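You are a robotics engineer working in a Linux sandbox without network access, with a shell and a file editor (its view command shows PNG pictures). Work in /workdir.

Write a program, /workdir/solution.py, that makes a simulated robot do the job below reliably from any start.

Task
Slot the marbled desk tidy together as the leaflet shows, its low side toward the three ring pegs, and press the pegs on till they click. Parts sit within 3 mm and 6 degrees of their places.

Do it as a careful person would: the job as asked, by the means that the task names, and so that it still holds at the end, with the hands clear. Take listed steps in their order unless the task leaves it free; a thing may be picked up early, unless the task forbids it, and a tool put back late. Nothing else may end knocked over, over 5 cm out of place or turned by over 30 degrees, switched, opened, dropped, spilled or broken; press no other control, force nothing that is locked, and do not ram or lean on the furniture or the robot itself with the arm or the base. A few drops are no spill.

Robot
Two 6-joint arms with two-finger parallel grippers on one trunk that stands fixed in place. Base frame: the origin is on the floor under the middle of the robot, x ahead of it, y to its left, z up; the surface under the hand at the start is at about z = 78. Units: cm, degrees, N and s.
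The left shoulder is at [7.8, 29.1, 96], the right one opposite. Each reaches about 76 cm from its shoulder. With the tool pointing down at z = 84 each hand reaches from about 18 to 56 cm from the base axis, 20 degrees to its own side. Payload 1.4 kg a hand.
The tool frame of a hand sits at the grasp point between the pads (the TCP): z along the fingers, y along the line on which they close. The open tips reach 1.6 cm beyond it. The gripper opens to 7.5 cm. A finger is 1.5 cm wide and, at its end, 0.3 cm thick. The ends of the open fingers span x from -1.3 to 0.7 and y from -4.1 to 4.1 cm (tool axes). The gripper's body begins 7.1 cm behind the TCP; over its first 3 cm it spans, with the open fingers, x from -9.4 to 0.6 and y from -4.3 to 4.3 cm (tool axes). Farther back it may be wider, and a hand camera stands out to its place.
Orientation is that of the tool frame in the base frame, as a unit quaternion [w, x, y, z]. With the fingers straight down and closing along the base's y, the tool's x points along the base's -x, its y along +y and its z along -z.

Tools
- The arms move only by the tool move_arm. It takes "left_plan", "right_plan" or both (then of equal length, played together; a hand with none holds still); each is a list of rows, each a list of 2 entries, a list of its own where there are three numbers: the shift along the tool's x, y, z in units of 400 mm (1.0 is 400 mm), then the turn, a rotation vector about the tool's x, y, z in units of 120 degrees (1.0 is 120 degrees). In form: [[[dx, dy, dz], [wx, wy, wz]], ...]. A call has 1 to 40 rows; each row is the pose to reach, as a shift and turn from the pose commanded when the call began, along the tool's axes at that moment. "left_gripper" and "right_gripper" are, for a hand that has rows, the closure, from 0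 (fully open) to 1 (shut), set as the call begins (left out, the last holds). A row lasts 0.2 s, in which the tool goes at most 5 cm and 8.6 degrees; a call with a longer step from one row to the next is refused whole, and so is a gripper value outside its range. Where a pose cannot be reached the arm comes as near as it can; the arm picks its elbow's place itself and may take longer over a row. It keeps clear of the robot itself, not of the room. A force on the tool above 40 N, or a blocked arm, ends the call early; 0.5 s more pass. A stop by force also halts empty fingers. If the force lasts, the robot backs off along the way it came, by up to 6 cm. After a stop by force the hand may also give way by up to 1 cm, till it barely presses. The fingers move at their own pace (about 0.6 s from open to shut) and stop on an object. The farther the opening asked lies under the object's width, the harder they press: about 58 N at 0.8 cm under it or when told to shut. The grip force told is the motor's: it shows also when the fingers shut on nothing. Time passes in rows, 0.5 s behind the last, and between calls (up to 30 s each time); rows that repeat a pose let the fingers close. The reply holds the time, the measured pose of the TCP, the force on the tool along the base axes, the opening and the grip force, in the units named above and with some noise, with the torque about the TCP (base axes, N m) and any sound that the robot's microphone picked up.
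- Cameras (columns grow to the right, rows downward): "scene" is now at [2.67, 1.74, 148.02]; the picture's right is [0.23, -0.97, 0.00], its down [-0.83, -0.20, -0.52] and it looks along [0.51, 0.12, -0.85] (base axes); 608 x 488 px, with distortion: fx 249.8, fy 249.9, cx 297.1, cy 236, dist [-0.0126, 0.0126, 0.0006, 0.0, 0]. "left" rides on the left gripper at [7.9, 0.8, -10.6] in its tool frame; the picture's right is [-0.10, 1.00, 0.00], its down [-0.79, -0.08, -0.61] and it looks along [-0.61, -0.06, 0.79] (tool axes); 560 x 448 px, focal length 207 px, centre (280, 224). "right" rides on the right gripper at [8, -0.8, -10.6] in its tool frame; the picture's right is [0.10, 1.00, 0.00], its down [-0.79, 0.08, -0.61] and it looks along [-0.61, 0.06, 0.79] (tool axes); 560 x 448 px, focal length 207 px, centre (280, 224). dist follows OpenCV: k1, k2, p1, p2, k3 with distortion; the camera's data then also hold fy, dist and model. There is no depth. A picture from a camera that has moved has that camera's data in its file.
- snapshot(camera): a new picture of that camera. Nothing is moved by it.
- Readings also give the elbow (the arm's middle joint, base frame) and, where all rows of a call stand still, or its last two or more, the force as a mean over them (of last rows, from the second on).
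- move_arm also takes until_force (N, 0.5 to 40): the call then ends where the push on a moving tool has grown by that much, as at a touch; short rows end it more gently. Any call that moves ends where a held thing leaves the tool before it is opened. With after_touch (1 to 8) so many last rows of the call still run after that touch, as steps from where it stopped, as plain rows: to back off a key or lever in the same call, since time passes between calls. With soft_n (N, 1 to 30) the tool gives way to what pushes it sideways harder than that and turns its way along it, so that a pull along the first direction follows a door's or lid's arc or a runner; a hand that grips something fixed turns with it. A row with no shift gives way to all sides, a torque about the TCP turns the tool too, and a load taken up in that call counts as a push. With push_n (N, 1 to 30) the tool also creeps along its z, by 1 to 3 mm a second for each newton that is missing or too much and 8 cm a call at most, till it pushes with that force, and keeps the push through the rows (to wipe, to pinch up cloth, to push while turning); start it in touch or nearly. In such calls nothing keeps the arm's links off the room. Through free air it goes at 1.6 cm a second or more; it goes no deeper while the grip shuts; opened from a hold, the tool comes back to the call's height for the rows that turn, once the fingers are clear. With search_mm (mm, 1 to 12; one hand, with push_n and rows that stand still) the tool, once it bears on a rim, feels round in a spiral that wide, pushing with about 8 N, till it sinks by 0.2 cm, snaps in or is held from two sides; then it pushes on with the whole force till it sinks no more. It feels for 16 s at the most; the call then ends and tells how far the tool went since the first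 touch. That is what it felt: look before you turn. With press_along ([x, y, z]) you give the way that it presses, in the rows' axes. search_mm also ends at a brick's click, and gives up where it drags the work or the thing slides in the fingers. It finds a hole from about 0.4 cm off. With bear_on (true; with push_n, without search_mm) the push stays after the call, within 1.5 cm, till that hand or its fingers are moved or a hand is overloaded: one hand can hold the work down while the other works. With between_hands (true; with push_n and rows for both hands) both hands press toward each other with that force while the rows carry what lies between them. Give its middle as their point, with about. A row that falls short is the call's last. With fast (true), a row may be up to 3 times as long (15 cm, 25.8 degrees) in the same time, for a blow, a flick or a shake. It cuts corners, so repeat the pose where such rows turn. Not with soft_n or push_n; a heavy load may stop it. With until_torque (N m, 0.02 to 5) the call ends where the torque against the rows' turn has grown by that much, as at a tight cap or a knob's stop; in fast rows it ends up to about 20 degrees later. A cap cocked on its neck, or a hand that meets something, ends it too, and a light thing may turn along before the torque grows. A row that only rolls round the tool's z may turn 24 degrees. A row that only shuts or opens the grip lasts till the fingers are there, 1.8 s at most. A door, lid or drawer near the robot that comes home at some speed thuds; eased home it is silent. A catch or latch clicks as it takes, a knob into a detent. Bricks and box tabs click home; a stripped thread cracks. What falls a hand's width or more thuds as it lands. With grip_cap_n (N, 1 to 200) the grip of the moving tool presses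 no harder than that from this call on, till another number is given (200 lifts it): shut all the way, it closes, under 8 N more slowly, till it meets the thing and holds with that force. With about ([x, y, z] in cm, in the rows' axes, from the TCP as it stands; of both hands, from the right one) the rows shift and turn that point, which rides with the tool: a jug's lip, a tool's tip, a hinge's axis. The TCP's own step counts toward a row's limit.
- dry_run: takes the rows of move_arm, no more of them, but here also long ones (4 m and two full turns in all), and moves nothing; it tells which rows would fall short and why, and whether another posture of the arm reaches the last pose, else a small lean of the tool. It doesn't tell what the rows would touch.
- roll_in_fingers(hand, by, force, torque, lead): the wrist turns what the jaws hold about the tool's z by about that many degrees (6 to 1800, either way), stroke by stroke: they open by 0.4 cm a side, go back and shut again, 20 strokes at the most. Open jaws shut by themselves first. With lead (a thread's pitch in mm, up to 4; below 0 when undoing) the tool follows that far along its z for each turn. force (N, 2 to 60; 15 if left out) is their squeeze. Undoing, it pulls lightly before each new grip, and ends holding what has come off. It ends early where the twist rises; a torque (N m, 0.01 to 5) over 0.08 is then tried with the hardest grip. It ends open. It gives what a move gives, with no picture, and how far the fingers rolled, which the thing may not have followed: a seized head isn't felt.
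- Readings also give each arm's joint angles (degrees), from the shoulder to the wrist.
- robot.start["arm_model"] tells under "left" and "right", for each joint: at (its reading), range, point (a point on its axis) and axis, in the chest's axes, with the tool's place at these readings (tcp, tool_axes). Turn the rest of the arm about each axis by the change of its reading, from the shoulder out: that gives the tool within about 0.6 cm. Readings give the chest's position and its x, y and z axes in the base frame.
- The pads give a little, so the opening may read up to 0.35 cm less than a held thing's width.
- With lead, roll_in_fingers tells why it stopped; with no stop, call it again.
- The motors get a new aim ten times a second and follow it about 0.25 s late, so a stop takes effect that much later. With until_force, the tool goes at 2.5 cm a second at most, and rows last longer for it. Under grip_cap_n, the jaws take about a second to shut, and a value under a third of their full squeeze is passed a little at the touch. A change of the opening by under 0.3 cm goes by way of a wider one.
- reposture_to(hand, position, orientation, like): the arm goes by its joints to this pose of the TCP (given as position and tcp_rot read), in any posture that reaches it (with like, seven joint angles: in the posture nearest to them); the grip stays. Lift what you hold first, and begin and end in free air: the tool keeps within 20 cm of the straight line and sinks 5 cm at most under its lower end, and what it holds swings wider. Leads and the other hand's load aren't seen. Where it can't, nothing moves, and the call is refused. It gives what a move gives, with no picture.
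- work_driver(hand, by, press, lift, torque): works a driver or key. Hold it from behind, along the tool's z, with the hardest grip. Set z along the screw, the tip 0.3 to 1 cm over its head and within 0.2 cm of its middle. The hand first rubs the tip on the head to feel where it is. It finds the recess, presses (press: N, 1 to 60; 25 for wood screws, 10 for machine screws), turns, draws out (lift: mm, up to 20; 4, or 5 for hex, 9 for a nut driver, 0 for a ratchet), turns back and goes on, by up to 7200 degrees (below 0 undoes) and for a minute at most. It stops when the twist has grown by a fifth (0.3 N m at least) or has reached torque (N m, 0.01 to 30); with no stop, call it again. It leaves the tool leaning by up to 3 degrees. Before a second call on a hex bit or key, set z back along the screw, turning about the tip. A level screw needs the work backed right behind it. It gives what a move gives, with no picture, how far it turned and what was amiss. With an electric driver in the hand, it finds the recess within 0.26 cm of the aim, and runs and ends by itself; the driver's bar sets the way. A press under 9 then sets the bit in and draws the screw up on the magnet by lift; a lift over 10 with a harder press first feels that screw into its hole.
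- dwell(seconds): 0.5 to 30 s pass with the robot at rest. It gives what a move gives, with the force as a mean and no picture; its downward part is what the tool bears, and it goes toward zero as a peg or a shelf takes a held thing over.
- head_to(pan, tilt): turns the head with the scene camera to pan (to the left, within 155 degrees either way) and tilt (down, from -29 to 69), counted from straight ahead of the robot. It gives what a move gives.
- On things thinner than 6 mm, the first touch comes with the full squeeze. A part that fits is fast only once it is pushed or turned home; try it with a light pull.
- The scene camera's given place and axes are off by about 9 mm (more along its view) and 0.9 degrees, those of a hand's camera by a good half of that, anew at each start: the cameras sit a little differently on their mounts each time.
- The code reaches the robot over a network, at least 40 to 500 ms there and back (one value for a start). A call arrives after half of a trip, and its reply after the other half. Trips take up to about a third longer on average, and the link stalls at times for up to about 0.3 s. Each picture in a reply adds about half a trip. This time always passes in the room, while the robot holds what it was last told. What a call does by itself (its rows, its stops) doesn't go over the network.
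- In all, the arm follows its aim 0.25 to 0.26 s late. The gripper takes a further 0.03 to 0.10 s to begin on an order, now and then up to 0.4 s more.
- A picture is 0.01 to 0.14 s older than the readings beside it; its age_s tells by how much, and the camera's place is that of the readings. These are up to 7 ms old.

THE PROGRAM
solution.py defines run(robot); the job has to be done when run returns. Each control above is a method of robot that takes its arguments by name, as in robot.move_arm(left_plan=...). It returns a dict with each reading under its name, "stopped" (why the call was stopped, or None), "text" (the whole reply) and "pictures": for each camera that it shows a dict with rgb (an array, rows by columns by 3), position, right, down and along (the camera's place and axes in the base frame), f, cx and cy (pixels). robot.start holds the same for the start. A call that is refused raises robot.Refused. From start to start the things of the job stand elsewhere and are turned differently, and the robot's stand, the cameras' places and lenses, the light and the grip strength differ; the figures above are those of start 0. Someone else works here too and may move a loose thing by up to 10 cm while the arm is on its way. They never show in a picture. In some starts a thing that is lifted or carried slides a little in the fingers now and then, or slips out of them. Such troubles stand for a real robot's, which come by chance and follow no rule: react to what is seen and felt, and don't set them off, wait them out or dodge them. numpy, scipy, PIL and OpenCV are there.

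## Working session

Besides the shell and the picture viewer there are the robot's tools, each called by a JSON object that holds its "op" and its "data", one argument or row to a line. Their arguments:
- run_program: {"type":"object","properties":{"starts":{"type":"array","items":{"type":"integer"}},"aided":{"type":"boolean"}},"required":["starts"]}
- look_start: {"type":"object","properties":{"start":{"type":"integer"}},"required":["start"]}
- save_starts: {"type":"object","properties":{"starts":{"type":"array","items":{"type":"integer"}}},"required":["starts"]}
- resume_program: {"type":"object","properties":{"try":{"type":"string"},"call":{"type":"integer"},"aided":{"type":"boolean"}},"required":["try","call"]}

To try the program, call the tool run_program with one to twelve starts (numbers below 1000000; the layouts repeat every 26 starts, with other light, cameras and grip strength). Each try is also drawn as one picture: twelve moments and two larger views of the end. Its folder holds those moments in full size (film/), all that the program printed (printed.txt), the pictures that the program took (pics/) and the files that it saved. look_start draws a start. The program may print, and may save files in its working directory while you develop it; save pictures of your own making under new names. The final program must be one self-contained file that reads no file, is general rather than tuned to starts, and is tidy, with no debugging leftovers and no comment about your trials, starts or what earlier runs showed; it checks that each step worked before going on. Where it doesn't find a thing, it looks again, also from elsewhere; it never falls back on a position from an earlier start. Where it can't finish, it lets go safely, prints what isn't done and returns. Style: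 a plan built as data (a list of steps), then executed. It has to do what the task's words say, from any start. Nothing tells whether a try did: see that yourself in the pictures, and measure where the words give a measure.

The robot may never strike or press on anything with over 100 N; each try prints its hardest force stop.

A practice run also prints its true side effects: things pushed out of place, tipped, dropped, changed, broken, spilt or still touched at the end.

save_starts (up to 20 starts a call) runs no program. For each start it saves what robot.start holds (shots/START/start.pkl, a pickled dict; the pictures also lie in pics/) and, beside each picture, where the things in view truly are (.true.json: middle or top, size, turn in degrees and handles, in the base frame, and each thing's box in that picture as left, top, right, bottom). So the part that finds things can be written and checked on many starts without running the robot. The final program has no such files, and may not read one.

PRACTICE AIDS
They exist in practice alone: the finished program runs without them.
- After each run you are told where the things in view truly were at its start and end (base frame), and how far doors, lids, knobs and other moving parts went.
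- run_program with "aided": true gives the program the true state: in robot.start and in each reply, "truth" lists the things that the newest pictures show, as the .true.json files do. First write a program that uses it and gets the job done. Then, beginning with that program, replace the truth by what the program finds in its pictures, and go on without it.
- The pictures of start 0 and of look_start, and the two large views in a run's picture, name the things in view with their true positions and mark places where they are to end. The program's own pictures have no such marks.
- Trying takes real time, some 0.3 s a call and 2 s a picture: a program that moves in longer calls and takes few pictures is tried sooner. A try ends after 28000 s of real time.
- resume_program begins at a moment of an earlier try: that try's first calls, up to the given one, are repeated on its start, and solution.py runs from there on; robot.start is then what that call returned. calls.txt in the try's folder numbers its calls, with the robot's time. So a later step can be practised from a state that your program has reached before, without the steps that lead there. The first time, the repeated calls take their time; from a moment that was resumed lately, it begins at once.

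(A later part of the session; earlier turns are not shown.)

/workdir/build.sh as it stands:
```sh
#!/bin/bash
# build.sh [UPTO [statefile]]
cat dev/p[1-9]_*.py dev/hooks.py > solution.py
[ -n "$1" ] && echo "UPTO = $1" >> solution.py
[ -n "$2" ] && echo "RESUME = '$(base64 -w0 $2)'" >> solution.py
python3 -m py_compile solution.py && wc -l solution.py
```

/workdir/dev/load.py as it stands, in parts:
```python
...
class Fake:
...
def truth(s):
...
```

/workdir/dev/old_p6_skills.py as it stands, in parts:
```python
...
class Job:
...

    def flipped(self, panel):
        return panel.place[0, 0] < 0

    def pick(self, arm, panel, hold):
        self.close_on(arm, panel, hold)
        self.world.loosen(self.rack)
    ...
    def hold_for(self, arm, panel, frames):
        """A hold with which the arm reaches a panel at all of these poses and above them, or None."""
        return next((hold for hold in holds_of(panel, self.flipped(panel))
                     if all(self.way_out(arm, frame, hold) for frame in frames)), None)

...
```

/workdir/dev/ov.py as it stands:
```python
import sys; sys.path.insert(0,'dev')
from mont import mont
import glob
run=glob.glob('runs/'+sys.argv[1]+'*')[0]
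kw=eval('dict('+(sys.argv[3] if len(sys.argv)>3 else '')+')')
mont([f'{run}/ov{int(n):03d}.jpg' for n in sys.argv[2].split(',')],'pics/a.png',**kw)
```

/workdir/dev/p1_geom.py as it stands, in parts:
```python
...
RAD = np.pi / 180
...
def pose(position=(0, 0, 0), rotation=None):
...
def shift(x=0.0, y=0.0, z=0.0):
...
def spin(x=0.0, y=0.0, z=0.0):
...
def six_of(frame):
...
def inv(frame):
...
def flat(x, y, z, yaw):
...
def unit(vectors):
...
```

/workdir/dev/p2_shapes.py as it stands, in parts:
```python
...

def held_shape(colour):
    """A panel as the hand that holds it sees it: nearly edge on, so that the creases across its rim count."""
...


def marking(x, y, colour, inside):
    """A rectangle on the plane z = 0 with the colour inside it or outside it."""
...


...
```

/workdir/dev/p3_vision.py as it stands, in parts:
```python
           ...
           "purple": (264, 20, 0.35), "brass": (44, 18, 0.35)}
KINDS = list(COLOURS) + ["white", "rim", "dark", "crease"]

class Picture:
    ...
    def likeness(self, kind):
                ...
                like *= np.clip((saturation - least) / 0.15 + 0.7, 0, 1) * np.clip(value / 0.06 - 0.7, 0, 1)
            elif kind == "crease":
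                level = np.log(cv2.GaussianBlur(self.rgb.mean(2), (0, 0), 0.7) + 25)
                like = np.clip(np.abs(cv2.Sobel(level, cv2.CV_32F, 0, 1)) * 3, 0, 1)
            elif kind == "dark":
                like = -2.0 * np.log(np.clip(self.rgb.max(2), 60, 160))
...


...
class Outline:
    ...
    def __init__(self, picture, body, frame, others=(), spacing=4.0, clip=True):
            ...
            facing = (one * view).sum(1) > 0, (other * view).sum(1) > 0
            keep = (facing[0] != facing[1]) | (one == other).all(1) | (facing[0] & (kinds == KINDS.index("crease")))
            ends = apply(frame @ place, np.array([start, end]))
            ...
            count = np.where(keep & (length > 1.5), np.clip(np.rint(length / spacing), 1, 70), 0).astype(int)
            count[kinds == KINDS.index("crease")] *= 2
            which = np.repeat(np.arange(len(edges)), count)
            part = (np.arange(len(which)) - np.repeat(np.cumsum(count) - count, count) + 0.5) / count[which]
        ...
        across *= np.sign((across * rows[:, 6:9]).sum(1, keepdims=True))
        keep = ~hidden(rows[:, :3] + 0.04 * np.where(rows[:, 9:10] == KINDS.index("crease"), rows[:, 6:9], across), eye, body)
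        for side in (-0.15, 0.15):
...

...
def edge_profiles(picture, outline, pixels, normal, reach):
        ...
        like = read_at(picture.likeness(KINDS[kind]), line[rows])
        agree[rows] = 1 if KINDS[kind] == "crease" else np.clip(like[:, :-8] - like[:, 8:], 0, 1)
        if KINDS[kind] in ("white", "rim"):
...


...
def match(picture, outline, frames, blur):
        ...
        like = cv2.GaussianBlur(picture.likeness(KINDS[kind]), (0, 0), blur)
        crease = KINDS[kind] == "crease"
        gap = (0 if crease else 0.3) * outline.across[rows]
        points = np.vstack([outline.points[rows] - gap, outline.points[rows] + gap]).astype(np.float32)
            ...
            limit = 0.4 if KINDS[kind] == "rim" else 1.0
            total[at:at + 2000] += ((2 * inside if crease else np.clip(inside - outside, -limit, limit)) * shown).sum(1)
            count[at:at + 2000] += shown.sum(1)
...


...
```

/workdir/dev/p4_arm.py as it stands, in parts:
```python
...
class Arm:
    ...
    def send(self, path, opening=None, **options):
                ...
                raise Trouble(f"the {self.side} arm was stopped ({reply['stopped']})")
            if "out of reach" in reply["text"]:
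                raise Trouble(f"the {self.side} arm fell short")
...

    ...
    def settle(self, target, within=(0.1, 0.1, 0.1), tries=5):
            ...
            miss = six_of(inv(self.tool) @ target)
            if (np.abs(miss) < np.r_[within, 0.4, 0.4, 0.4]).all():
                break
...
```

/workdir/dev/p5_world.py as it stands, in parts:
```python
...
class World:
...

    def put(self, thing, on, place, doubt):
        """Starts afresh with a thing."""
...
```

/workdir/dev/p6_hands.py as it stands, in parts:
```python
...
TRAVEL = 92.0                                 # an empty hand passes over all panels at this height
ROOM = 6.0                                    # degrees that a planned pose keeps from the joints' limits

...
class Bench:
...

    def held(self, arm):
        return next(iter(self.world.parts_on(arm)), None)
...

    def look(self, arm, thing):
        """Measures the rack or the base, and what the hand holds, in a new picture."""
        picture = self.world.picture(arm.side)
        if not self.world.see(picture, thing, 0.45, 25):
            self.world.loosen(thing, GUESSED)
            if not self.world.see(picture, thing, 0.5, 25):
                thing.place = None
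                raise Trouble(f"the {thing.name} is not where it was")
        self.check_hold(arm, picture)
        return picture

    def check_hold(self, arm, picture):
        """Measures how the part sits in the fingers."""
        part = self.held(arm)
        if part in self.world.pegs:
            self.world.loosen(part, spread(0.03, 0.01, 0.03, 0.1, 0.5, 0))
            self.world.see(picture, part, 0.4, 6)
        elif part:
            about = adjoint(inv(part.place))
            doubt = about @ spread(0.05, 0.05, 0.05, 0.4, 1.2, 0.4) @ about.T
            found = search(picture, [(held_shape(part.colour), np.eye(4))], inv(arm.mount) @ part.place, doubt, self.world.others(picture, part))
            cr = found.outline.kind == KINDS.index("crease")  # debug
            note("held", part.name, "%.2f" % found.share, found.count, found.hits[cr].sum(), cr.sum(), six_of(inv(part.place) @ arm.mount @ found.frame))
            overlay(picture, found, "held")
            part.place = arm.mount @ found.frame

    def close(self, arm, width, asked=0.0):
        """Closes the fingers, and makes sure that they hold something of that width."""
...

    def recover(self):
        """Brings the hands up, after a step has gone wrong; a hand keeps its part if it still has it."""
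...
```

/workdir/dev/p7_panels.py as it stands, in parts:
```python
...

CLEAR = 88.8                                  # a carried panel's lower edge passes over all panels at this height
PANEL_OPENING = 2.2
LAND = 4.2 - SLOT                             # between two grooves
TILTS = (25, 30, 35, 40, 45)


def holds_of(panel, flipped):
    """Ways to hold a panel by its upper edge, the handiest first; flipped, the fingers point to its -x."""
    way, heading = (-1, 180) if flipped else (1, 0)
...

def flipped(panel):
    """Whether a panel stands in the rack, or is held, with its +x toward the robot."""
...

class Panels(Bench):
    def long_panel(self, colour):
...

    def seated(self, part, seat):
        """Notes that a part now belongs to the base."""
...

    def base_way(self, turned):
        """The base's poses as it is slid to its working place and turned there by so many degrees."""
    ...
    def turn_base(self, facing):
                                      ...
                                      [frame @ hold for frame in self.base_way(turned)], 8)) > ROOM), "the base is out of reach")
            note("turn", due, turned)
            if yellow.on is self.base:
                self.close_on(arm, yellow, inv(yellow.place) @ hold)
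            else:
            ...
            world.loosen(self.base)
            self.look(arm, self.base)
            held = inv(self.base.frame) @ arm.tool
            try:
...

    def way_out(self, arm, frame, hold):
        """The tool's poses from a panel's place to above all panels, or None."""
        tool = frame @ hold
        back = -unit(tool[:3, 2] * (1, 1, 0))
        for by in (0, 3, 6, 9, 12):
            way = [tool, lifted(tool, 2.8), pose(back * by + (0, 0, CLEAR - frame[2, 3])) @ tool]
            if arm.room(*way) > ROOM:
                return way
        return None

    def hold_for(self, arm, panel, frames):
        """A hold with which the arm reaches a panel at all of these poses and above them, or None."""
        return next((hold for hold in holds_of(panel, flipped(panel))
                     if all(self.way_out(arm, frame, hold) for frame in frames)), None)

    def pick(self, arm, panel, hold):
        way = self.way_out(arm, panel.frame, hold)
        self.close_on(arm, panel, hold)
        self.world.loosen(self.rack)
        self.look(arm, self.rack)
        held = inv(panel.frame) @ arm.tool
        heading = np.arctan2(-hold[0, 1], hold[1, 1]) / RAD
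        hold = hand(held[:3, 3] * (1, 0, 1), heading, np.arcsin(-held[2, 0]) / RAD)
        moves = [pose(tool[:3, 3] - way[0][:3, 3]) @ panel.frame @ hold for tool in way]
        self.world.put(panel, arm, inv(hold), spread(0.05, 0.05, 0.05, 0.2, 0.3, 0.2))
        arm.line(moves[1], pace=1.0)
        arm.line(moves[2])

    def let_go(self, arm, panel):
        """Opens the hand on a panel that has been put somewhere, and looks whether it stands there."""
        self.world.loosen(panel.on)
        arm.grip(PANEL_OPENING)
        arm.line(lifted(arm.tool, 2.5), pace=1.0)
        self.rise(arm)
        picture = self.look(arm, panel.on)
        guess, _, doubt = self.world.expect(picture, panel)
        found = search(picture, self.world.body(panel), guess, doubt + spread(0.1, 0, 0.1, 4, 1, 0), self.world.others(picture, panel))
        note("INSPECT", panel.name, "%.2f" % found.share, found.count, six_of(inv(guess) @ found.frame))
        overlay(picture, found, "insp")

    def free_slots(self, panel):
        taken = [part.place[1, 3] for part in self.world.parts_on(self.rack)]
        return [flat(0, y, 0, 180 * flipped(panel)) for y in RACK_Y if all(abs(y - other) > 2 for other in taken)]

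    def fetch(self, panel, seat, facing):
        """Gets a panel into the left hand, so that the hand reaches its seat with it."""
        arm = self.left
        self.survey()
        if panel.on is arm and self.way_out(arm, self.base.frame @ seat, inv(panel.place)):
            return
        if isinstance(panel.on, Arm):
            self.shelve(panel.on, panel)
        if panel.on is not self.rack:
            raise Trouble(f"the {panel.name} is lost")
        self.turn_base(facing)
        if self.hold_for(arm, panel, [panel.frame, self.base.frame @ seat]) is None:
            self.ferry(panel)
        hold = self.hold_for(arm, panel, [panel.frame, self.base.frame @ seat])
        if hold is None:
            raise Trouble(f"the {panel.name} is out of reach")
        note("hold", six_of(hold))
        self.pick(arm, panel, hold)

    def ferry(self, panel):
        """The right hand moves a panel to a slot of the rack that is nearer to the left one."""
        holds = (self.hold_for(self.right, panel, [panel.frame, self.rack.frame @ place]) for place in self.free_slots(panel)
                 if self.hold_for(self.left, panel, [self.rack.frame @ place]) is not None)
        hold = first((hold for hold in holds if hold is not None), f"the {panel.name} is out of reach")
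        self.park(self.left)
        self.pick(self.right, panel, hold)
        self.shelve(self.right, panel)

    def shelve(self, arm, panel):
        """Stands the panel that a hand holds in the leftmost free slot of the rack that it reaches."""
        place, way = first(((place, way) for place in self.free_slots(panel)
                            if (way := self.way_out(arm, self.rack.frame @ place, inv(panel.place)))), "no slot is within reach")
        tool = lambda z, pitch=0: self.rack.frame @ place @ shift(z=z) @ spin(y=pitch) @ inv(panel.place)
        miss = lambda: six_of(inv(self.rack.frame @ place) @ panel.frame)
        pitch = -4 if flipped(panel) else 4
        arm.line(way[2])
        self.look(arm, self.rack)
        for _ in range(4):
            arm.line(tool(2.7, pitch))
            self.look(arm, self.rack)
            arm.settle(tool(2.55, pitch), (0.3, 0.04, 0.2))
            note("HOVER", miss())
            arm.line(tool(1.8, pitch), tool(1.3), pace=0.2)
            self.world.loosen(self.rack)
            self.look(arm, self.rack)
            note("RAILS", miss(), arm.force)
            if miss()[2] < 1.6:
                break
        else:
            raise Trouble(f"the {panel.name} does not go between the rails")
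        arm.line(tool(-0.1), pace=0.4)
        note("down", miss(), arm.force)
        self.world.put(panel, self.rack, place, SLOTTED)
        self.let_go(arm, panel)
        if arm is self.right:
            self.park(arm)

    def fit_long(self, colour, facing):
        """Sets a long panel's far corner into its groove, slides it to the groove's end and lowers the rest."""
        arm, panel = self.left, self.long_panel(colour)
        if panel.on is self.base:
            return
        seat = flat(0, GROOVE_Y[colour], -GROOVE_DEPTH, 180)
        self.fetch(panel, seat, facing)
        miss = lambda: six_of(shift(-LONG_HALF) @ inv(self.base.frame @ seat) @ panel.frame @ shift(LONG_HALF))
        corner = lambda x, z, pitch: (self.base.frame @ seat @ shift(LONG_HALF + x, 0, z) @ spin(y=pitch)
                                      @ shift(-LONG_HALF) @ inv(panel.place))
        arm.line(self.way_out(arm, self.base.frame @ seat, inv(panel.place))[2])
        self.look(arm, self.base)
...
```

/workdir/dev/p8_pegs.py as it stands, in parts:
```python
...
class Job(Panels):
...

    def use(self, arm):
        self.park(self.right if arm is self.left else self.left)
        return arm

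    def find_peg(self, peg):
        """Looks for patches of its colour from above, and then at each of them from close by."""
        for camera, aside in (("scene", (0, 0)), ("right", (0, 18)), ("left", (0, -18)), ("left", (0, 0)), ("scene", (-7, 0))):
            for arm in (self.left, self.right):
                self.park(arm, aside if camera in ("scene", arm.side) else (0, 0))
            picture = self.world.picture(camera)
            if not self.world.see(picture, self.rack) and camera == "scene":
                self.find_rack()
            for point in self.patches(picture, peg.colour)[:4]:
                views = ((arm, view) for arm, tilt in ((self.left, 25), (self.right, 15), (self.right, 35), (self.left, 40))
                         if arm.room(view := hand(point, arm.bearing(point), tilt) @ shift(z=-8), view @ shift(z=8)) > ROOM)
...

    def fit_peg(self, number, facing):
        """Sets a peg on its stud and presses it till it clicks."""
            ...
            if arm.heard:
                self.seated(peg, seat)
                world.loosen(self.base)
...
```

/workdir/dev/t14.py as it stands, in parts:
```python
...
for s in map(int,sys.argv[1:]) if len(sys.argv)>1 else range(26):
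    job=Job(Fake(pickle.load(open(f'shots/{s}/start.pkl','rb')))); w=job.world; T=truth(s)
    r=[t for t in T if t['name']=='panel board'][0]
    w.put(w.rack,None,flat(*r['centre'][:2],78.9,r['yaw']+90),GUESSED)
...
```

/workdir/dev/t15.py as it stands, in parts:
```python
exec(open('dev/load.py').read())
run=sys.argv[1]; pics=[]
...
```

```bash
cd /workdir && cp -r dev dev_018 && python3 - <<'E'
import re
def sub(f, a, b, n=1):
    s=open(f).read(); assert s.count(a)>=1, (f,a); s=s.replace(a,b) if n==0 else s.replace(a,b,n); open(f,'w').write(s)
def cut(f, start, end, new=''):
    s=open(f).read(); i=s.index(start); j=s.index(end,i); open(f,'w').write(s[:i]+new+s[j:])
# drop creases
cut('dev/p2_shapes.py','def held_shape','def marking')
f='dev/p3_vision.py'
sub(f,', "dark", "crease"]',', "dark"]')
cut(f,'            elif kind == "crease":','            elif kind == "dark":')
sub(f,' | (facing[0] & (kinds == KINDS.index("crease")))','')
sub(f,'            count[kinds == KINDS.index("crease")] *= 2\n','')
sub(f,'0.04 * np.where(rows[:, 9:10] == KINDS.index("crease"), rows[:, 6:9], across)','0.04 * across')
sub(f,'agree[rows] = 1 if KINDS[kind] == "crease" else np.clip','agree[rows] = np.clip')
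sub(f,'''        crease = KINDS[kind] == "crease"
        gap = (0 if crease else 0.3) * outline.across[rows]''','''        gap = 0.3 * outline.across[rows]''')
sub(f,'((2 * inside if crease else np.clip(inside - outside, -limit, limit)) * shown)','(np.clip(inside - outside, -limit, limit) * shown)')
f='dev/p4_arm.py'
sub(f,'''            if "out of reach" in reply["text"]:''','''            if "out of reach" in reply["text"] and np.abs(rows).max() > 1e-3:''')
sub(f,'''            if (np.abs(miss) < np.r_[within, 0.4, 0.4, 0.4]).all():''','''            if (np.abs(miss) < np.r_[within, 0.4, 0.4, 0.4]).all() or self.force[2] > 15:''')
f='dev/p5_world.py'
sub(f,'''    def put(self, thing, on, place, doubt):''','''    def bend(self, arm):
        """Allows for an arm that gives way, more than it reads, to what it touches."""
        local = self.index[arm.side][LOCAL]
        self.covariance[local, local] += (2 * LOCAL_SIZES) ** 2

    def put(self, thing, on, place, doubt):''')
f='dev/p6_hands.py'
sub(f,'''    def held(self, arm):''','''    def other(self, arm):
        return self.right if arm is self.left else self.left

    def held(self, arm):''')
cut(f,'    def look(self, arm, thing):','    def close(self','''    def look(self, arm, thing):
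        """Measures the rack or the base in a new picture."""
        picture = self.world.picture(arm.side)
        if not self.world.see(picture, thing, 0.45, 25):
            self.world.loosen(thing, GUESSED)
            if not self.world.see(picture, thing, 0.5, 25):
                thing.place = None
                raise Trouble(f"the {thing.name} is not where it was")
        return picture

    def watch(self, arm, frame):
        """Sets an idle hand's camera before the face of a panel that has this pose."""
        aim, views = frame[:3, 3], []
        for aside, distance, tilt in grid(span(45, 15), (29, 33, 38, 44), (45, 35)):
            tool = hand((0, 0, 0), arm.bearing(aim) + aside, tilt)
            way = unit(tool[:3, 2] * (1, 1, 0))
            eye = np.array([*(aim - distance * way)[:2], WATCH])
            if eye[0] > 17 and np.linalg.norm(eye[:2] - arm.points[0, :2]) > 16:
                views.append((abs(way @ frame[:3, 1]) / distance, pose(eye - tool[:3, :3] @ arm.mount[:3, 3]) @ tool))
        view = first((tool for _, tool in sorted(views, key=lambda view: -view[0]) if arm.room(tool) > ROOM),
                     f"the {arm.side} camera cannot get a view")
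        if np.abs(six_of(inv(arm.tool) @ view)).max() > 5:
            self.rise(arm)
            arm.swing(view, opening=FULL_OPENING)

''')
sub(f,'ROOM = 6.0 ','WATCH = 101.0                                 # the height of a camera that watches the other hand\nROOM = 6.0 ')
E
cat > dev/t16.py <<'E'
exec(open('dev/load.py').read())
def note(*a): pass
for s in map(int,sys.argv[1:]) if len(sys.argv)>1 else range(26):
    job=Job(Fake(pickle.load(open(f'shots/{s}/start.pkl','rb')))); w=job.world; T=truth(s)
    r=[t for t in T if t['name']=='panel board'][0]
    w.put(w.rack,None,flat(*r['centre'][:2],78.9,r['yaw']+90),GUESSED)
    out=[]
    def rec(arm,fr):
        def swing(v,**k):
            eye=(v@arm.mount)[:3,3]; d=(fr[:3,3]-eye)*(1,1,0)
            out.append('d%2.0f a%2.0f t%2.0f (%2.0f,%3.0f)'%(np.linalg.norm(d),np.arccos(abs(unit(d)@fr[:3,1]))/RAD,np.arccos(-v[2,2])/RAD,*eye[:2]))
        arm.swing=swing
        try: job.watch(arm,fr)
        except Trouble: out.append('NONE')
    b=lambda f: flat(*job.home(),79.5,job.left.bearing(job.home())+f-90)
    rec(job.right,b(SIDEWAYS)@flat(0,1.2,0,180)); rec(job.right,b(SIDEWAYS)@flat(2.2,1.2,0,90)); rec(job.right,b(STUDS_NEAR)@flat(0,1.2,0,90))
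    rec(job.left,w.rack.frame@flat(0,11.4,0,0))
    print(s,job.home().round(),' | '.join(out),flush=True)
E
python3 dev/t16.py
```

```text
0 [42. 30.] d29 a 1 t45 (21,  9) | d38 a44 t45 (41, -7) | d29 a 7 t45 (28,  5) | d29 a14 t35 (36, 36)
1 [42. 30.] d29 a 1 t45 (21,  9) | d38 a44 t45 (41, -7) | d29 a 7 t35 (28,  5) | d29 a15 t35 (36, 36)
2 [50. 18.] d29 a 3 t45 (24,  2) | d29 a40 t45 (42, -9) | d29 a 3 t35 (31, -4) | d29 a 9 t45 (46, 25)
3 [41. 25.] d29 a 6 t45 (19,  5) | d29 a37 t45 (39, -3) | d29 a 0 t45 (26,  0) | d29 a 5 t45 (36, 32)
4 [41. 29.] d29 a 2 t45 (19,  8) | d29 a57 t45 (32,  1) | d29 a 5 t45 (27,  3) | d29 a 5 t35 (32, 35)
5 [48. 20.] d29 a 4 t45 (23,  2) | d29 a39 t35 (42, -8) | d29 a 2 t35 (30, -3) | d29 a 8 t35 (44, 27)
6 [48. 12.] d29 a 6 t45 (19,  4) | d29 a35 t45 (40,-14) | d29 a 2 t45 (28, -9) | d29 a 4 t45 (47, 19)
7 [48. 20.] d29 a 4 t35 (23,  2) | d29 a39 t35 (42, -7) | d29 a 2 t35 (30, -3) | d29 a 8 t45 (45, 27)
8 [41. 12.] d29 a33 t45 (21,-11) | d29 a25 t45 (35,-15) | d29 a 4 t45 (18, -5) | d29 a 5 t45 (44, 19)
9 [47. 22.] d29 a 3 t35 (23,  4) | d29 a40 t45 (42, -6) | d29 a 3 t45 (30, -1) | d29 a12 t45 (43, 28)
10 [42. 35.] d29 a 7 t45 (22, 13) | d29 a65 t45 (34,  7) | d29 a 2 t45 (36,  7) | d29 a20 t45 (33, 40)
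11 [43. 36.] d29 a 6 t35 (28, 10) | d29 a67 t45 (34,  8) | d29 a 1 t45 (37,  8) | d29 a21 t35 (33, 41)
12 [48. 24.] d29 a 0 t45 (24,  6) | d29 a43 t35 (43, -4) | d29 a 6 t45 (31,  1) | d29 a14 t45 (43, 30)
13 [41. 22.] d29 a 9 t45 (18,  2) | d29 a34 t45 (38, -6) | d29 a 3 t35 (25, -2) | d29 a 2 t45 (38, 29)
14 [42. 22.] d29 a 8 t45 (19,  2) | d29 a35 t35 (39, -6) | d29 a 2 t45 (26, -2) | d29 a 4 t45 (41, 29)
15 [48. 15.] d29 a 7 t45 (22, -1) | d29 a36 t35 (41,-12) | d29 a 0 t45 (29, -7) | d29 a 3 t45 (47, 22)
16 [48. 30.] d29 a 5 t45 (25, 10) | d33 a48 t45 (43, -2) | d29 a 4 t45 (38,  2) | d29 a18 t45 (40, 36)
17 [49. 11.] d29 a 7 t45 (19,  4) | d29 a35 t35 (40,-15) | d29 a 2 t45 (28, -9) | d29 a 1 t45 (49, 18)
18 [41. 33.] d29 a 4 t45 (20, 11) | d29 a62 t45 (32,  5) | d29 a 5 t45 (35,  5) | d29 a15 t45 (32, 39)
19 [43. 35.] d29 a 7 t45 (22, 13) | d29 a66 t45 (34,  7) | d29 a 2 t45 (37,  7) | d29 a23 t45 (33, 40)
20 [45. 24.] d29 a 3 t35 (22,  5) | d29 a41 t35 (41, -4) | d29 a 4 t45 (29,  0) | d29 a11 t45 (41, 31)
21 [42. 30.] d29 a 1 t45 (21,  9) | d38 a44 t45 (41, -7) | d29 a 7 t35 (28,  5) | d29 a14 t45 (36, 36)
22 [41. 30.] d29 a 0 t35 (20,  9) | d29 a58 t45 (32,  2) | d29 a 6 t45 (27,  5) | d29 a11 t45 (33, 36)
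23 [48. 32.] d29 a 6 t45 (25, 12) | d33 a49 t45 (44, -1) | d29 a 3 t45 (39,  4) | d29 a19 t45 (39, 37)
24 [47. 24.] d29 a 1 t45 (23,  6) | d29 a42 t45 (42, -3) | d29 a 5 t35 (30,  1) | d29 a11 t45 (42, 31)
25 [48. 29.] d29 a 4 t45 (25,  9) | d29 a47 t45 (44,  1) | d29 a 5 t45 (39,  1) | d29 a17 t45 (41, 34)
```

```bash
cd /workdir && python3 - <<'E'
def sub(f, a, b, n=1):
    s=open(f).read(); assert s.count(a)>=1, (f,a); s=s.replace(a,b) if n==0 else s.replace(a,b,n); open(f,'w').write(s)
def cut(f, start, end, new=''):
    s=open(f).read(); i=s.index(start); j=s.index(end,i) if end else len(s); open(f,'w').write(s[:i]+new+s[j:])
f='dev/p6_hands.py'
sub(f,'''views.append((abs(way @ frame[:3, 1]) / distance, pose(''','''views.append((min(abs(way @ frame[:3, 1]), 0.85) / (distance + abs(aside) / 30), pose(''')
cut(f,'    def recover(self):',None,'''    def withdraw(self, arm):
        """Brings a hand up from wherever it is."""
        if arm.tool[2, 3] < TRAVEL - 1:
            high = lifted(arm.tool, 3)
            arm.line(high if arm.room(high) > 0 else arm.tool @ shift(z=-3), pace=0.7)
            self.rise(arm)

    def recover(self):
        """Brings the hands up, after a step has gone wrong; a hand keeps its part if it still has it."""
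        for arm in (self.left, self.right):
            part = self.held(arm)
            if part:
                arm.grip(0)
                if arm.opening < (0.2 if part in self.world.panels else 1.3):
                    note("LOST", part.name)
                    part.on = part.place = None
            elif arm.squeeze > 5 and arm.opening > 0.2:
                arm.grip(arm.opening + 0.6)
            self.withdraw(arm)


''')
f='dev/p7_panels.py'
sub(f,'CLEAR = 88.8 ','CLEAR = 89.3 ')
sub(f,'''TILTS = (25, 30, 35, 40, 45)
''','''TILTS = (25, 30, 35, 40, 45)
GRASPED = spread(0.15, 0.05, 0.1, 0.4, 0.5, 0.4)
SLID = spread(0.7, 0.01, 0.7, 0.05, 6, 0.05)  # how far a panel may have moved between the pads
SET_DOWN = spread(0.15, 0.03, 0.2, 4, 1.5, 0.2)
''')
cut(f,'    def way_out(self','    def hold_for','''    def way_out(self, arm, frame, hold):
        """The tool's poses from a panel's place to above all panels, or None."""
        tool, rise = frame @ hold, max(CLEAR - frame[2, 3], 0)
        back = -unit(tool[:3, 2] * (1, 1, 0))
        for by in (0, 3, 6, 9, 12):
            way = [tool, lifted(tool, min(rise, 2.8)), pose(back * by + (0, 0, rise)) @ tool]
            if arm.room(*way) > ROOM:
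                return way
        return None

    def withdraw(self, arm):
        panel = self.held(arm)
        way = panel in self.world.panels and self.way_out(arm, panel.frame, inv(panel.place))
        if way:
            arm.line(*way[1:], pace=0.7)
        else:
            super().withdraw(arm)

''')
cut(f,'    def pick(self','    def free_slots','''    def pick(self, arm, panel, hold):
        way = self.way_out(arm, panel.frame, hold)
        self.park(self.other(arm))
        self.close_on(arm, panel, hold)
        self.world.loosen(panel.on)
        self.look(arm, panel.on)
        held = inv(panel.frame) @ arm.tool
        heading = np.arctan2(-hold[0, 1], hold[1, 1]) / RAD
        hold = hand(held[:3, 3] * (1, 0, 1), heading, np.arcsin(-held[2, 0]) / RAD)
        moves = [pose(tool[:3, 3] - way[0][:3, 3]) @ panel.frame @ hold for tool in way]
        self.world.put(panel, arm, inv(hold), GRASPED)
        self.mark_base()
        arm.line(moves[1], pace=1.0)
        arm.line(moves[2])

    def gauge(self, arm, panel, stand):
        """Measures a held panel against the rack or the base: face on from the other hand, edge on from its own."""
        world = self.world
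        near, side = self.look(arm, stand), self.look(self.other(arm), stand)
        if arm.opening < 0.2:
            raise Trouble(f"the {panel.name} has slipped out")
        about = adjoint(shift(*inv(panel.place)[:3, 3]))
        world.loosen(panel, about @ SLID @ about.T)
        if not world.see(side, panel, 0.55, 30):
            raise Trouble(f"the {panel.name} is not seen between the fingers")
        world.see(near, panel, 0.3, 20)

    def touched(self, arm, stand):
        """Allows for what a touch may have done."""
        self.world.loosen(stand)
        self.world.bend(arm)

    def let_go(self, arm, panel, stand, place):
        """Opens the hand on a panel that has been put in its place, and looks how it stands there."""
        self.world.put(panel, stand, place, SET_DOWN)
        self.mark_base()
        self.touched(arm, stand)
        arm.grip(PANEL_OPENING)
        arm.line(lifted(arm.tool, 2.5), pace=1.0)
        self.rise(arm)
        self.inspect(panel)
        note("INSPECT", panel.name, six_of(inv(place) @ panel.place))

    def inspect(self, panel):
        pictures = [self.look(arm, panel.on) for arm in (self.left, self.right)]
        if not any([self.world.see(picture, panel, 0.6, 20) for picture in pictures]):
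            panel.on = panel.place = None
            self.mark_base()
            raise Trouble(f"the {panel.name} does not stand where it was put")

''')
cut(f,'    def seated(self','    def base_way','''    def mark_base(self):
        """Leaves those grooves and studs out of the base's shape that parts cover."""
        taken = [peg.place[0, 3] for peg in self.world.pegs if peg.on is self.base]
        self.base.shape = base_shape([colour for colour in GROOVE_Y if self.long_panel(colour).on is not self.base],
                                     [x for x in STUD_X if all(abs(x - other) > 1 for other in taken)])

    def sits(self, panel, seat):
        """Whether a panel stands upright and all the way down in that seat on the base."""
        return panel.on is self.base and (np.abs(six_of(inv(seat) @ panel.place)) < (0.3, 0.2, 0.2, 2, 1.3, 1.2)).all()

''')
cut(f,'    def fetch(self','    def ferry','''    def fetch(self, panel, seat, facing):
        """Gets a panel into the left hand and above its seat, with the right hand's camera watching."""
        arm = self.left
        self.survey()
        if panel.on is self.right or (panel.on is arm and not self.way_out(arm, self.base.frame @ seat, inv(panel.place))):
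            self.shelve(panel.on, panel)
        if not panel.known:
            raise Trouble(f"the {panel.name} is lost")
        if panel.on is self.rack:
            self.turn_base(facing)
            if self.hold_for(arm, panel, [panel.frame, self.base.frame @ seat]) is None:
                self.ferry(panel)
        if panel.on is not arm:
            hold = self.hold_for(arm, panel, [panel.frame, self.base.frame @ seat])
            if hold is None:
                raise Trouble(f"the {panel.name} is out of reach")
            self.pick(arm, panel, hold)
        self.carry(arm, panel, self.base, seat)

    def carry(self, arm, panel, stand, place):
        way = self.way_out(arm, stand.frame @ place, inv(panel.place))
        if not way:
            raise Trouble(f"the {panel.name} cannot be brought to its place")
        arm.line(way[2])
        self.watch(self.other(arm), stand.frame @ place)
        self.gauge(arm, panel, stand)

''')
sub(f,'''        self.park(self.left)
        self.pick(self.right, panel, hold)''','''        self.pick(self.right, panel, hold)''')
cut(f,'    def shelve(self',None,'''    def shelve(self, arm, panel):
        """Stands the panel that a hand holds in the leftmost free slot of the rack that it reaches."""
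        place = first((place for place in self.free_slots(panel) if self.way_out(arm, self.rack.frame @ place, inv(panel.place))),
                      "no slot is within reach")
        tool = lambda z, pitch=0: self.rack.frame @ place @ shift(z=z) @ spin(y=pitch) @ inv(panel.place)
        miss = lambda: six_of(inv(self.rack.frame @ place) @ panel.frame)
        pitch = -4 if flipped(panel) else 4
        self.park(self.other(arm))
        self.carry(arm, panel, self.rack, place)
        for _ in range(4):
            arm.line(tool(2.9, pitch))
            self.look(arm, self.rack)
            arm.settle(tool(2.55, pitch), (0.3, 0.04, 0.2))
            note("HOVER", miss())
            arm.line(tool(1.8, pitch), tool(1.3), pace=0.2)
            self.touched(arm, self.rack)
            self.look(arm, self.rack)
            note("RAILS", miss(), arm.force)
            if miss()[2] < 1.6:
                arm.line(tool(-0.1), pace=0.4)
                note("down", miss(), arm.force)
                return self.let_go(arm, panel, self.rack, place)
        raise Trouble(f"the {panel.name} does not go between the rails")

    def fit_long(self, colour, facing):
        """Sets a long panel's far corner into its groove, slides it to the groove's end and lowers the rest."""
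        arm, panel, seat = self.left, self.long_panel(colour), flat(0, GROOVE_Y[colour], -GROOVE_DEPTH, 180)
        miss = lambda: six_of(shift(-LONG_HALF) @ inv(self.base.frame @ seat) @ panel.frame @ shift(LONG_HALF))
        corner = lambda x, z, pitch: (self.base.frame @ seat @ shift(LONG_HALF + x, 0, z) @ spin(y=pitch)
                                      @ shift(-LONG_HALF) @ inv(panel.place))
        self.fetch(panel, seat, facing)
        for _ in range(4):
            arm.line(corner(-0.5, 1.3, 4))
            self.gauge(arm, panel, self.base)
            for _ in range(4):
                arm.line(corner(-0.5, 0.8, 4))
                if abs(miss()[1]) < 0.04 or arm.force[2] > 12:
                    break
            note("HOVER", miss())
            arm.line(corner(-0.5, 0, 4), pace=0.2)
            self.touched(arm, self.base)
            self.gauge(arm, panel, self.base)
            note("CORNER", miss(), arm.force)
            if miss()[2] < 0.3:
                arm.line(corner(0.2, 0, 4), corner(0.3, -0.05, 2), corner(0.35, -0.2, 0), pace=0.15)
                self.touched(arm, self.base)
                self.gauge(arm, panel, self.base)
                note("DOWN", miss(), arm.force)
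                if (np.abs(miss()) < (0.5, 0.2, 0.3, 2, 1.5, 0.8)).all():
                    self.let_go(arm, panel, self.base, seat)
                    break
            arm.line(lifted(arm.tool, 1.5), pace=0.5)
            self.touched(arm, self.base)
        if not self.sits(panel, seat):
            raise Trouble(f"the {panel.name} does not sit in its groove")

    def fit_cross(self, slot, x, facing):
        """Slides the cross panel from that slot of the rack down the three long ones."""
        arm, panel = self.left, self.world.panels[slot]
        seat = flat(x, GROOVE_Y["yellow"], LONG_SLOT_FLOOR - CROSS_SLOT_DEPTH - GROOVE_DEPTH, 90)
        tool = lambda z: self.base.frame @ seat @ shift(z=z) @ inv(panel.place)
        miss = lambda: six_of(inv(self.base.frame @ seat) @ panel.frame)
        self.fetch(panel, seat, facing)
        arm.settle(tool(8.7), tries=2)
        self.gauge(arm, panel, self.base)
        arm.settle(tool(8.4), (0.15, 0.06, 0.15))
        for height in (7.2, 5.7, 4.2, 2.8, 1.6, -0.15):
            arm.line(tool(height), pace=0.4)
            self.touched(arm, self.base)
            self.look(arm, self.base)
            note("down", height, miss(), arm.force)
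            if miss()[2] > max(height, 0) + 0.35 or abs(miss()[4]) > 3:
                raise Trouble(f"the {panel.name} sticks on its way down")
        self.let_go(arm, panel, self.base, seat)
        if not self.sits(panel, seat):
            raise Trouble(f"the {panel.name} does not sit in its slots")


''')
sub(f,'''            note("turn", due, turned)
''','''            note("turn", due, turned)
            self.park(self.right)
''')
f='dev/p8_pegs.py'
sub(f,'''    def use(self, arm):
        self.park(self.right if arm is self.left else self.left)
        return arm
''','''    def use(self, arm):
        self.park(self.other(arm))
        return arm

    def gauge_peg(self, arm, peg, stand):
        """Measures the rack or the base, and how the peg sits in the fingers."""
        picture = self.look(arm, stand)
        if arm.opening < 1.3:
            raise Trouble(f"the {peg.name} has slipped out")
        self.world.loosen(peg, spread(0.03, 0.01, 0.03, 0.1, 0.5, 0))
        if not self.world.see(picture, peg, 0.6, 6):
            self.world.loosen(peg, spread(0.3, 0.01, 0.3, 0.1, 6, 0))
            self.world.see(picture, peg, 0.6, 6)
''')
sub(f,'''            self.look(arm, self.rack)
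            arm.line(tool(height), pace=0.3''','''            self.gauge_peg(arm, peg, self.rack)
            arm.line(tool(height), pace=0.3''')
s=open(f).read(); i=s.index('    def fit_peg'); s=s[:i]+s[i:].replace('            self.look(arm, self.base)','            self.gauge_peg(arm, peg, self.base)').replace('''        self.look(arm, self.base)
        arm.heard''','''        self.gauge_peg(arm, peg, self.base)
        arm.heard''').replace('self.seated(peg, seat)','world.put(peg, self.base, seat, SLOTTED)\n                self.mark_base()'); open(f,'w').write(s)
E
./build.sh 8
```

```text
1758 solution.py
```

```bash
cd /workdir && cat > dev/ed.py <<'E'
def sub(f, a, b, n=1):
    import glob; f=glob.glob(f'/workdir/dev/{f}_*.py')[0]
    s=open(f).read(); assert s.count(a)>=1, (f,a); s=s.replace(a,b) if n==0 else s.replace(a,b,n); open(f,'w').write(s)
def cut(f, start, end, new=''):
    import glob; f=glob.glob(f'/workdir/dev/{f}_*.py')[0]
    s=open(f).read(); i=s.index(start); j=s.index(end,i) if end else len(s); open(f,'w').write(s[:i]+new+s[j:])
E
python3 - <<'E'
exec(open('dev/ed.py').read())
cut('p7','def flipped(panel)','class Panels')
sub('p7','''    def mark_base(self):''','''    def flipped(self, panel):
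        """Whether a panel's +x points toward the robot."""
        return panel.frame[:2, 0] @ (panel.frame[:2, 3] - self.left.points[0, :2]) < 0

    def mark_base(self):''')
sub('p7',' flipped(panel)',' self.flipped(panel)',0)
sub('p7','''    def base_way(self''','''    def done(self, panel, seat):
        """Whether an earlier attempt has left a panel in its seat."""
        self.survey()
        if panel.on is self.base:
            self.watch(self.right, panel.frame)
            self.inspect(panel)
        return self.sits(panel, seat)

    def base_way(self''')
sub('p7','''        self.fetch(panel, seat, facing)
''','''        if self.done(panel, seat):
            return
        self.fetch(panel, seat, facing)
''',0)
sub('p7','''        arm = self.left
        self.survey()
''','''        arm = self.left
''')
E
./build.sh 8
```

```text
1768 solution.py
```

{"op": "run_program", "data": {
  "starts": [14,2]
}}

```text
start 14: the program ran to its end; ended at 276 s after 235 calls; force stops 0; side effects: dt back is still touched; picture: runs/019_start14/film.png
truly, at the start (base frame, cm): tidy base middle [42.4, 21.8, 79.1], turned 167.0 degrees; long panel middle [44.3, -9.1, 81.7], turned 2.0 degrees; long panel middle [44.6, -17.8, 82.5], turned 2.0 degrees; long panel middle [44.0, -0.3, 83.2], turned 2.0 degrees; cross panel middle [43.8, 4.1, 83.1], turned 2.0 degrees; cross panel middle [44.1, -4.7, 83.1], turned 2.0 degrees; cross panel middle [44.4, -13.4, 83.1], turned -178.0 degrees; cross panel middle [44.7, -22.2, 83.1], turned 2.0 degrees; ring peg middle [31.7, -7.0, 79.1], turned 50.0 degrees; ring peg middle [55.4, -13.7, 78.9], turned -84.0 degrees; ring peg middle [30.5, -20.0, 79.1], turned -75.0 degrees; panel board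 middle [44.3, -11.6, 79.4], turned -88.0 degrees; dial middle [57.5, -66.0, 82.8], turned to 0.0 degrees (shut 0.0, open 355.0); kitchen timer middle [57.5, -66.0, 79.7], turned -90.0 degrees; heart charm middle [65.1, 1.1, 78.5], turned -90.0 degrees
truly, at the end (base frame, cm): tidy base middle [42.6, 21.6, 79.1], turned 124.0 degrees; long panel middle [44.3, -9.1, 81.7], turned 2.0 degrees; long panel middle [44.6, -17.8, 82.5], turned 2.0 degrees; long panel middle [38.0, 18.3, 93.7], turned -56.0 degrees; cross panel middle [43.8, 4.1, 83.1], turned 2.0 degrees; cross panel middle [44.1, -4.7, 83.1], turned 2.0 degrees; cross panel middle [44.4, -13.4, 83.1], turned -178.0 degrees; ring peg middle [31.7, -7.0, 79.1], turned 50.0 degrees; ring peg middle [55.4, -13.7, 78.9], turned -84.0 degrees; ring peg middle [30.5, -20.0, 79.1], turned -75.0 degrees; panel board middle [44.3, -11.6, 79.4], turned -88.0 degrees; bottle top middle [60.2, 38.7, 79.1], turned -90.0 degrees; rose charm middle [66.5, 6.5, 78.5], turned -90.0 degrees; steel cap dish middle [63.8, 36.8, 78.9], turned -90.0 degrees; heart charm middle [65.1, 1.1, 78.5], turned -90.0 degrees; bottle top middle [63.8, 38.7, 79.1], turned -44.0 degrees
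truly, parts that move: dial turns from 0 (shut) to 355 (open) degrees: 0 at the start, 0 to 0 on the way, 0 at the end
  the blue panel does not sit in its groove
  the blue panel does not sit in its groove
  the blue panel does not sit in its groove
  the blue panel does not sit in its groove
NOT DONE stand the blue panel in the back groove

start 2: the program ran to its end; ended at 307 s after 259 calls; force stops 0; side effects: dt back is still touched; picture: runs/019_start2/film.png
truly, at the start (base frame, cm): tidy base middle [47.4, 19.5, 79.1], turned 25.0 degrees; long panel middle [49.7, -13.0, 81.7], turned -2.0 degrees; long panel middle [49.4, -21.8, 82.5], turned -2.0 degrees; long panel middle [49.9, -4.2, 83.2], turned -2.0 degrees; cross panel middle [50.0, 0.2, 83.1], turned -2.0 degrees; cross panel middle [49.8, -8.6, 83.1], turned -2.0 degrees; cross panel middle [49.5, -17.4, 83.1], turned 178.0 degrees; cross panel middle [49.3, -26.2, 83.1], turned -2.0 degrees; ring peg middle [36.7, -10.3, 79.1], turned 159.0 degrees; ring peg middle [34.9, -27.9, 79.1], turned -51.0 degrees; ring peg middle [57.4, -29.8, 80.0], turned -73.0 degrees; panel board middle [49.6, -15.6, 79.4], turned -92.0 degrees; baking paper middle [73.0, -24.1, 78.2], its own corners [[60.7, -7.6, 78.5], [60.7, -40.6, 78.0], [85.2, -40.7, 78.2], [85.2, -7.7, 78.6]], 100% lying open
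truly, at the end (base frame, cm): tidy base middle [49.5, 17.9, 79.1], turned 117.0 degrees; long panel middle [49.7, -13.0, 81.7], turned -2.0 degrees; long panel middle [49.4, -21.8, 82.5], turned -2.0 degrees; long panel middle [44.7, 15.3, 93.2], turned -63.0 degrees; cross panel middle [50.0, 0.2, 83.1], turned -2.0 degrees; cross panel middle [49.8, -8.6, 83.1], turned -2.0 degrees; cross panel middle [49.5, -17.4, 83.1], turned 178.0 degrees; ring peg middle [36.7, -10.3, 79.1], turned 159.0 degrees; ring peg middle [34.9, -27.9, 79.1], turned -51.0 degrees; panel board middle [49.6, -15.6, 79.4], turned -92.0 degrees; rose charm middle [71.5, 6.5, 78.5], turned -90.0 degrees; bottle top middle [65.2, 34.9, 79.1], turned -67.0 degrees; heart charm middle [70.1, 1.1, 78.5], turned -90.0 degrees; bottle top middle [65.2, 38.7, 79.1], turned -90.0 degrees; flower charm middle [78.5, 14.8, 81.6], turned -89.0 degrees; flower charm middle [78.4, 17.0, 81.7], turned -92.0 degrees
  the blue panel does not sit in its groove
  the blue panel does not sit in its groove
  the blue panel does not sit in its groove
  the blue panel does not sit in its groove
NOT DONE stand the blue panel in the back groove
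```

```bash
cd /workdir && sed -n 14,62p runs/019_start2/log.txt | cut -c1-130; echo; sed -n 18,45p runs/019_start14/log.txt | cut -c1-130
```

```text
 19   28 turn 50.564337284450744 50.564337284450744
 23   40 see left base 1.00 384 [-0.18 -0.18  0.01  0.18  0.08 -0.15]
 25   42 see left base 0.98 455 [-0.02  0.04 -0.01  0.08 -0.1   0.03]
 27   44 see left base 0.96 465 [ 0.09  0.05 -0.02 -0.01 -0.02  0.09]
 30   48 gripped 3.58 52.9 [ 2.4 -1.4  1.9]
 31   48 see left base 0.96 437 [-0.06 -0.02 -0.    0.05 -0.08 -0.05]
 32   52 turned 3.58 53.0 [-4.   1.2  1.5]
 35   55 see left base 0.97 448 [-0.1   0.06  0.05 -0.1  -0.08 -0.92]
 38   62 see left rack 0.71 436 [ 0.02 -0.25  0.26 -0.42 -0.08 -0.21]
 40   64 see left rack 0.68 452 [ 0.19  0.17  0.01 -0.05 -0.04  0.19]
 42   65 see left rack 0.59 391 [ 0.02  0.03 -0.02 -0.1  -0.    0.04]
 44   68 gripped 0.42 53.9 [ 4.1 -4.5  1.2]
 45   68 see left rack 0.60 370 [-0.01 -0.08  0.11 -0.1  -0.05 -0.18]
 50   80 see left base 0.99 284 [-0.15  0.01 -0.09  0.04  0.06 -0.03]
 51   80 see right base 0.91 212 [ 0.72  0.26  0.39  0.48 -1.58 -0.33]
 51   80 see right blue panel 0.83 100 [-0.    0.12 -0.05 -0.22 -0.24 -0.27]
 51   80 see left blue panel 0.41 63 [ 0.   -0.03  0.05  0.08  0.1   0.16]
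 53   83 see left base 0.99 347 [-0.16  0.13  0.    0.08  0.07 -0.21]
 54   83 see right base 0.98 121 [-0.02  0.05  0.02  0.04  0.04 -0.03]
 54   83 see right blue panel 0.99 128 [-0.05  0.1  -0.09  0.17  0.32  0.06]
 54   83 see left blue panel 0.32 49 [ 0.   -0.01 -0.    0.03 -0.05 -0.  ]
 57   87 HOVER [-0.41  0.01  0.78  0.16  3.87 -0.1 ]
 59   88 see left base 0.99 349 [-0.02 -0.03 -0.02  0.01  0.05 -0.02]
 60   88 see right base 0.97 92 [-0.02  0.05  0.03 -0.03  0.02 -0.01]
 60   88 see right blue panel 0.98 119 [-0.01  0.05 -0.04  0.04 -0.07  0.01]
 60   88 see left blue panel 0.34 50 [ 0.01 -0.    0.01  0.    0.05  0.  ]
 60   88 CORNER [-0.32  0.02  0.15  0.03  3.99  0.31] [0.3 0.  0.5]
 62   93 see left base 0.97 352 [-0.11  0.1  -0.04  0.04  0.08 -0.1 ]
 63   93 see right base 0.95 90 [ 0.02 -0.01  0.03  0.    0.02  0.03]
 63   93 see right blue panel 0.80 100 [-0.01  0.05  0.62 -0.   -0.17  0.  ]
 63   93 see left blue panel 0.53 80 [-0.07  0.06 -0.2  -0.07 -1.08 -0.12]
 63   93 DOWN [-0.01  0.07  0.51 -0.38 -0.64  0.27] [2.2 1.  5.1]
 66   96 see left base 0.99 395 [ 0.1  -0.06  0.03  0.08 -0.16  0.14]
 67   96 see right base 0.89 107 [-0.01  0.1   0.01  0.03  0.08 -0.04]
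 67   96 see right blue panel 0.98 127 [-0.    0.05 -0.52  0.1   1.05  0.  ]
 67   96 see left blue panel 0.33 51 [ 0.   -0.03  0.07  0.02  0.2   0.03]
 68   99 HOVER [-0.77 -0.02  0.68 -0.21  4.35  0.38]
 70  100 see left base 0.97 347 [ 0.01 -0.03 -0.05 -0.03  0.03  0.05]
 71  100 see right base 0.96 90 [-0.03  0.04  0.03 -0.    0.03 -0.06]
 71  100 see right blue panel 0.97 112 [ 0.01  0.   -0.15 -0.   -0.32  0.03]
 71  100 see left blue panel 0.35 50 [ 0.03 -0.03  0.09  0.03  0.36  0.03]
 71  100 CORNER [-0.27  0.04  0.02  0.23  3.81 -0.19] [-5.   1.8 -0.8]
 73  105 see left base 0.96 352 [-0.14  0.11 -0.02 -0.05  0.15 -0.19]
 74  105 see right base 0.97 91 [ 0.02 -0.04  0.03  0.03  0.03  0.01]
 74  105 see right blue panel 0.80 100 [ 0.03  0.04  0.6  -0.02 -0.52  0.04]
 74  105 see left blue panel 0.51 76 [-0.06  0.05 -0.16 -0.05 -0.82 -0.08]
 74  105 DOWN [ 0.01  0.08  0.49 -0.47 -0.36  0.27] [-1.   2.1  5. ]
 77  108 see left base 0.98 393 [ 0.03  0.    0.06  0.06 -0.12  0.04]
 78  108 see right base 0.94 113 [0.03 0.07 0.02 0.03 0.06 0.02]

 28   40 see left rack 0.67 417 [-0.02 -0.03  0.08 -0.09  0.02 -0.06]
 33   52 see left base 0.98 282 [-0.18  0.01 -0.18  0.15  0.05  0.02]
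 34   52 see right base 0.86 170 [ 2.79 -0.82  3.64 -3.79 -2.93  1.04]
 34   52 see right blue panel 0.61 73 [-0.03  0.26 -0.25 -0.12  0.05 -0.34]
 34   52 see left blue panel 0.47 67 [ 0.04 -0.02  0.03  0.25  0.12  0.21]
 36   56 see left base 0.99 372 [-0.12  0.01  0.02  0.05  0.03 -0.07]
 37   56 see right base 0.97 113 [-0.03  0.04  0.02 -0.04  0.07 -0.04]
 37   56 see right blue panel 0.90 111 [-0.14  0.15  0.14  0.11  0.16  0.02]
 37   56 see left blue panel 0.49 69 [ 0.02  0.02 -0.03 -0.02 -0.18 -0.04]
 41   61 HOVER [-0.49  0.06  0.78  0.15  4.07  0.29]
 43   62 see left base 0.94 351 [ 0.12 -0.06 -0.13  0.1  -0.18  0.1 ]
 44   62 see right base 0.87 82 [-0.1   0.06  0.03 -0.04  0.07 -0.04]
 44   62 see right blue panel 0.79 95 [-0.02  0.12 -0.36  0.04 -0.3  -0.09]
 44   62 see left blue panel 0.47 67 [ 0.08 -0.02  0.09  0.03  0.45 -0.  ]
 44   62 CORNER [-0.02 -0.13  0.49  0.26  3.   -0.44] [-4.4  1.6 10.5]
 47   66 see left base 0.98 368 [-0.03 -0.08  0.11 -0.06  0.22  0.1 ]
 48   66 see right base 0.93 105 [-0.04  0.07  0.01 -0.01  0.03 -0.04]
 48   66 see right blue panel 0.81 98 [-0.1   0.12  0.17 -0.05 -0.14 -0.12]
 48   66 see left blue panel 0.47 66 [ 0.02  0.02 -0.04 -0.02 -0.15 -0.02]
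 52   71 HOVER [-0.53 -0.03  0.81 -0.13  4.21 -0.  ]
 54   73 see left base 0.97 366 [-0.13  0.14 -0.05  0.07 -0.03 -0.14]
 55   73 see right base 0.90 83 [ 0.04 -0.04  0.04 -0.08 -0.01  0.11]
 55   73 see right blue panel 0.81 84 [ 0.02  0.09 -0.25 -0.02 -0.1  -0.06]
 55   73 see left blue panel 0.54 68 [ 0.03 -0.02  0.06  0.01  0.28  0.02]
 55   73 CORNER [-0.73 -0.02 -0.07  0.19  4.12  0.14] [ 0.5 -0.3  1. ]
 57   78 see left base 0.97 377 [-0.08  0.08 -0.06  0.01  0.04 -0.01]
 58   78 see right base 0.90 79 [ 0.01 -0.02  0.03 -0.06  0.01  0.02]
 58   78 see right blue panel 0.74 87 [-0.02  0.08  0.6  -0.   -0.39 -0.02]
```

```bash
cd /workdir && python3 dev/ov.py 019_start2 51,54,60,63 'cols=2,scale=0.7' 
```

```text
(no output)
```

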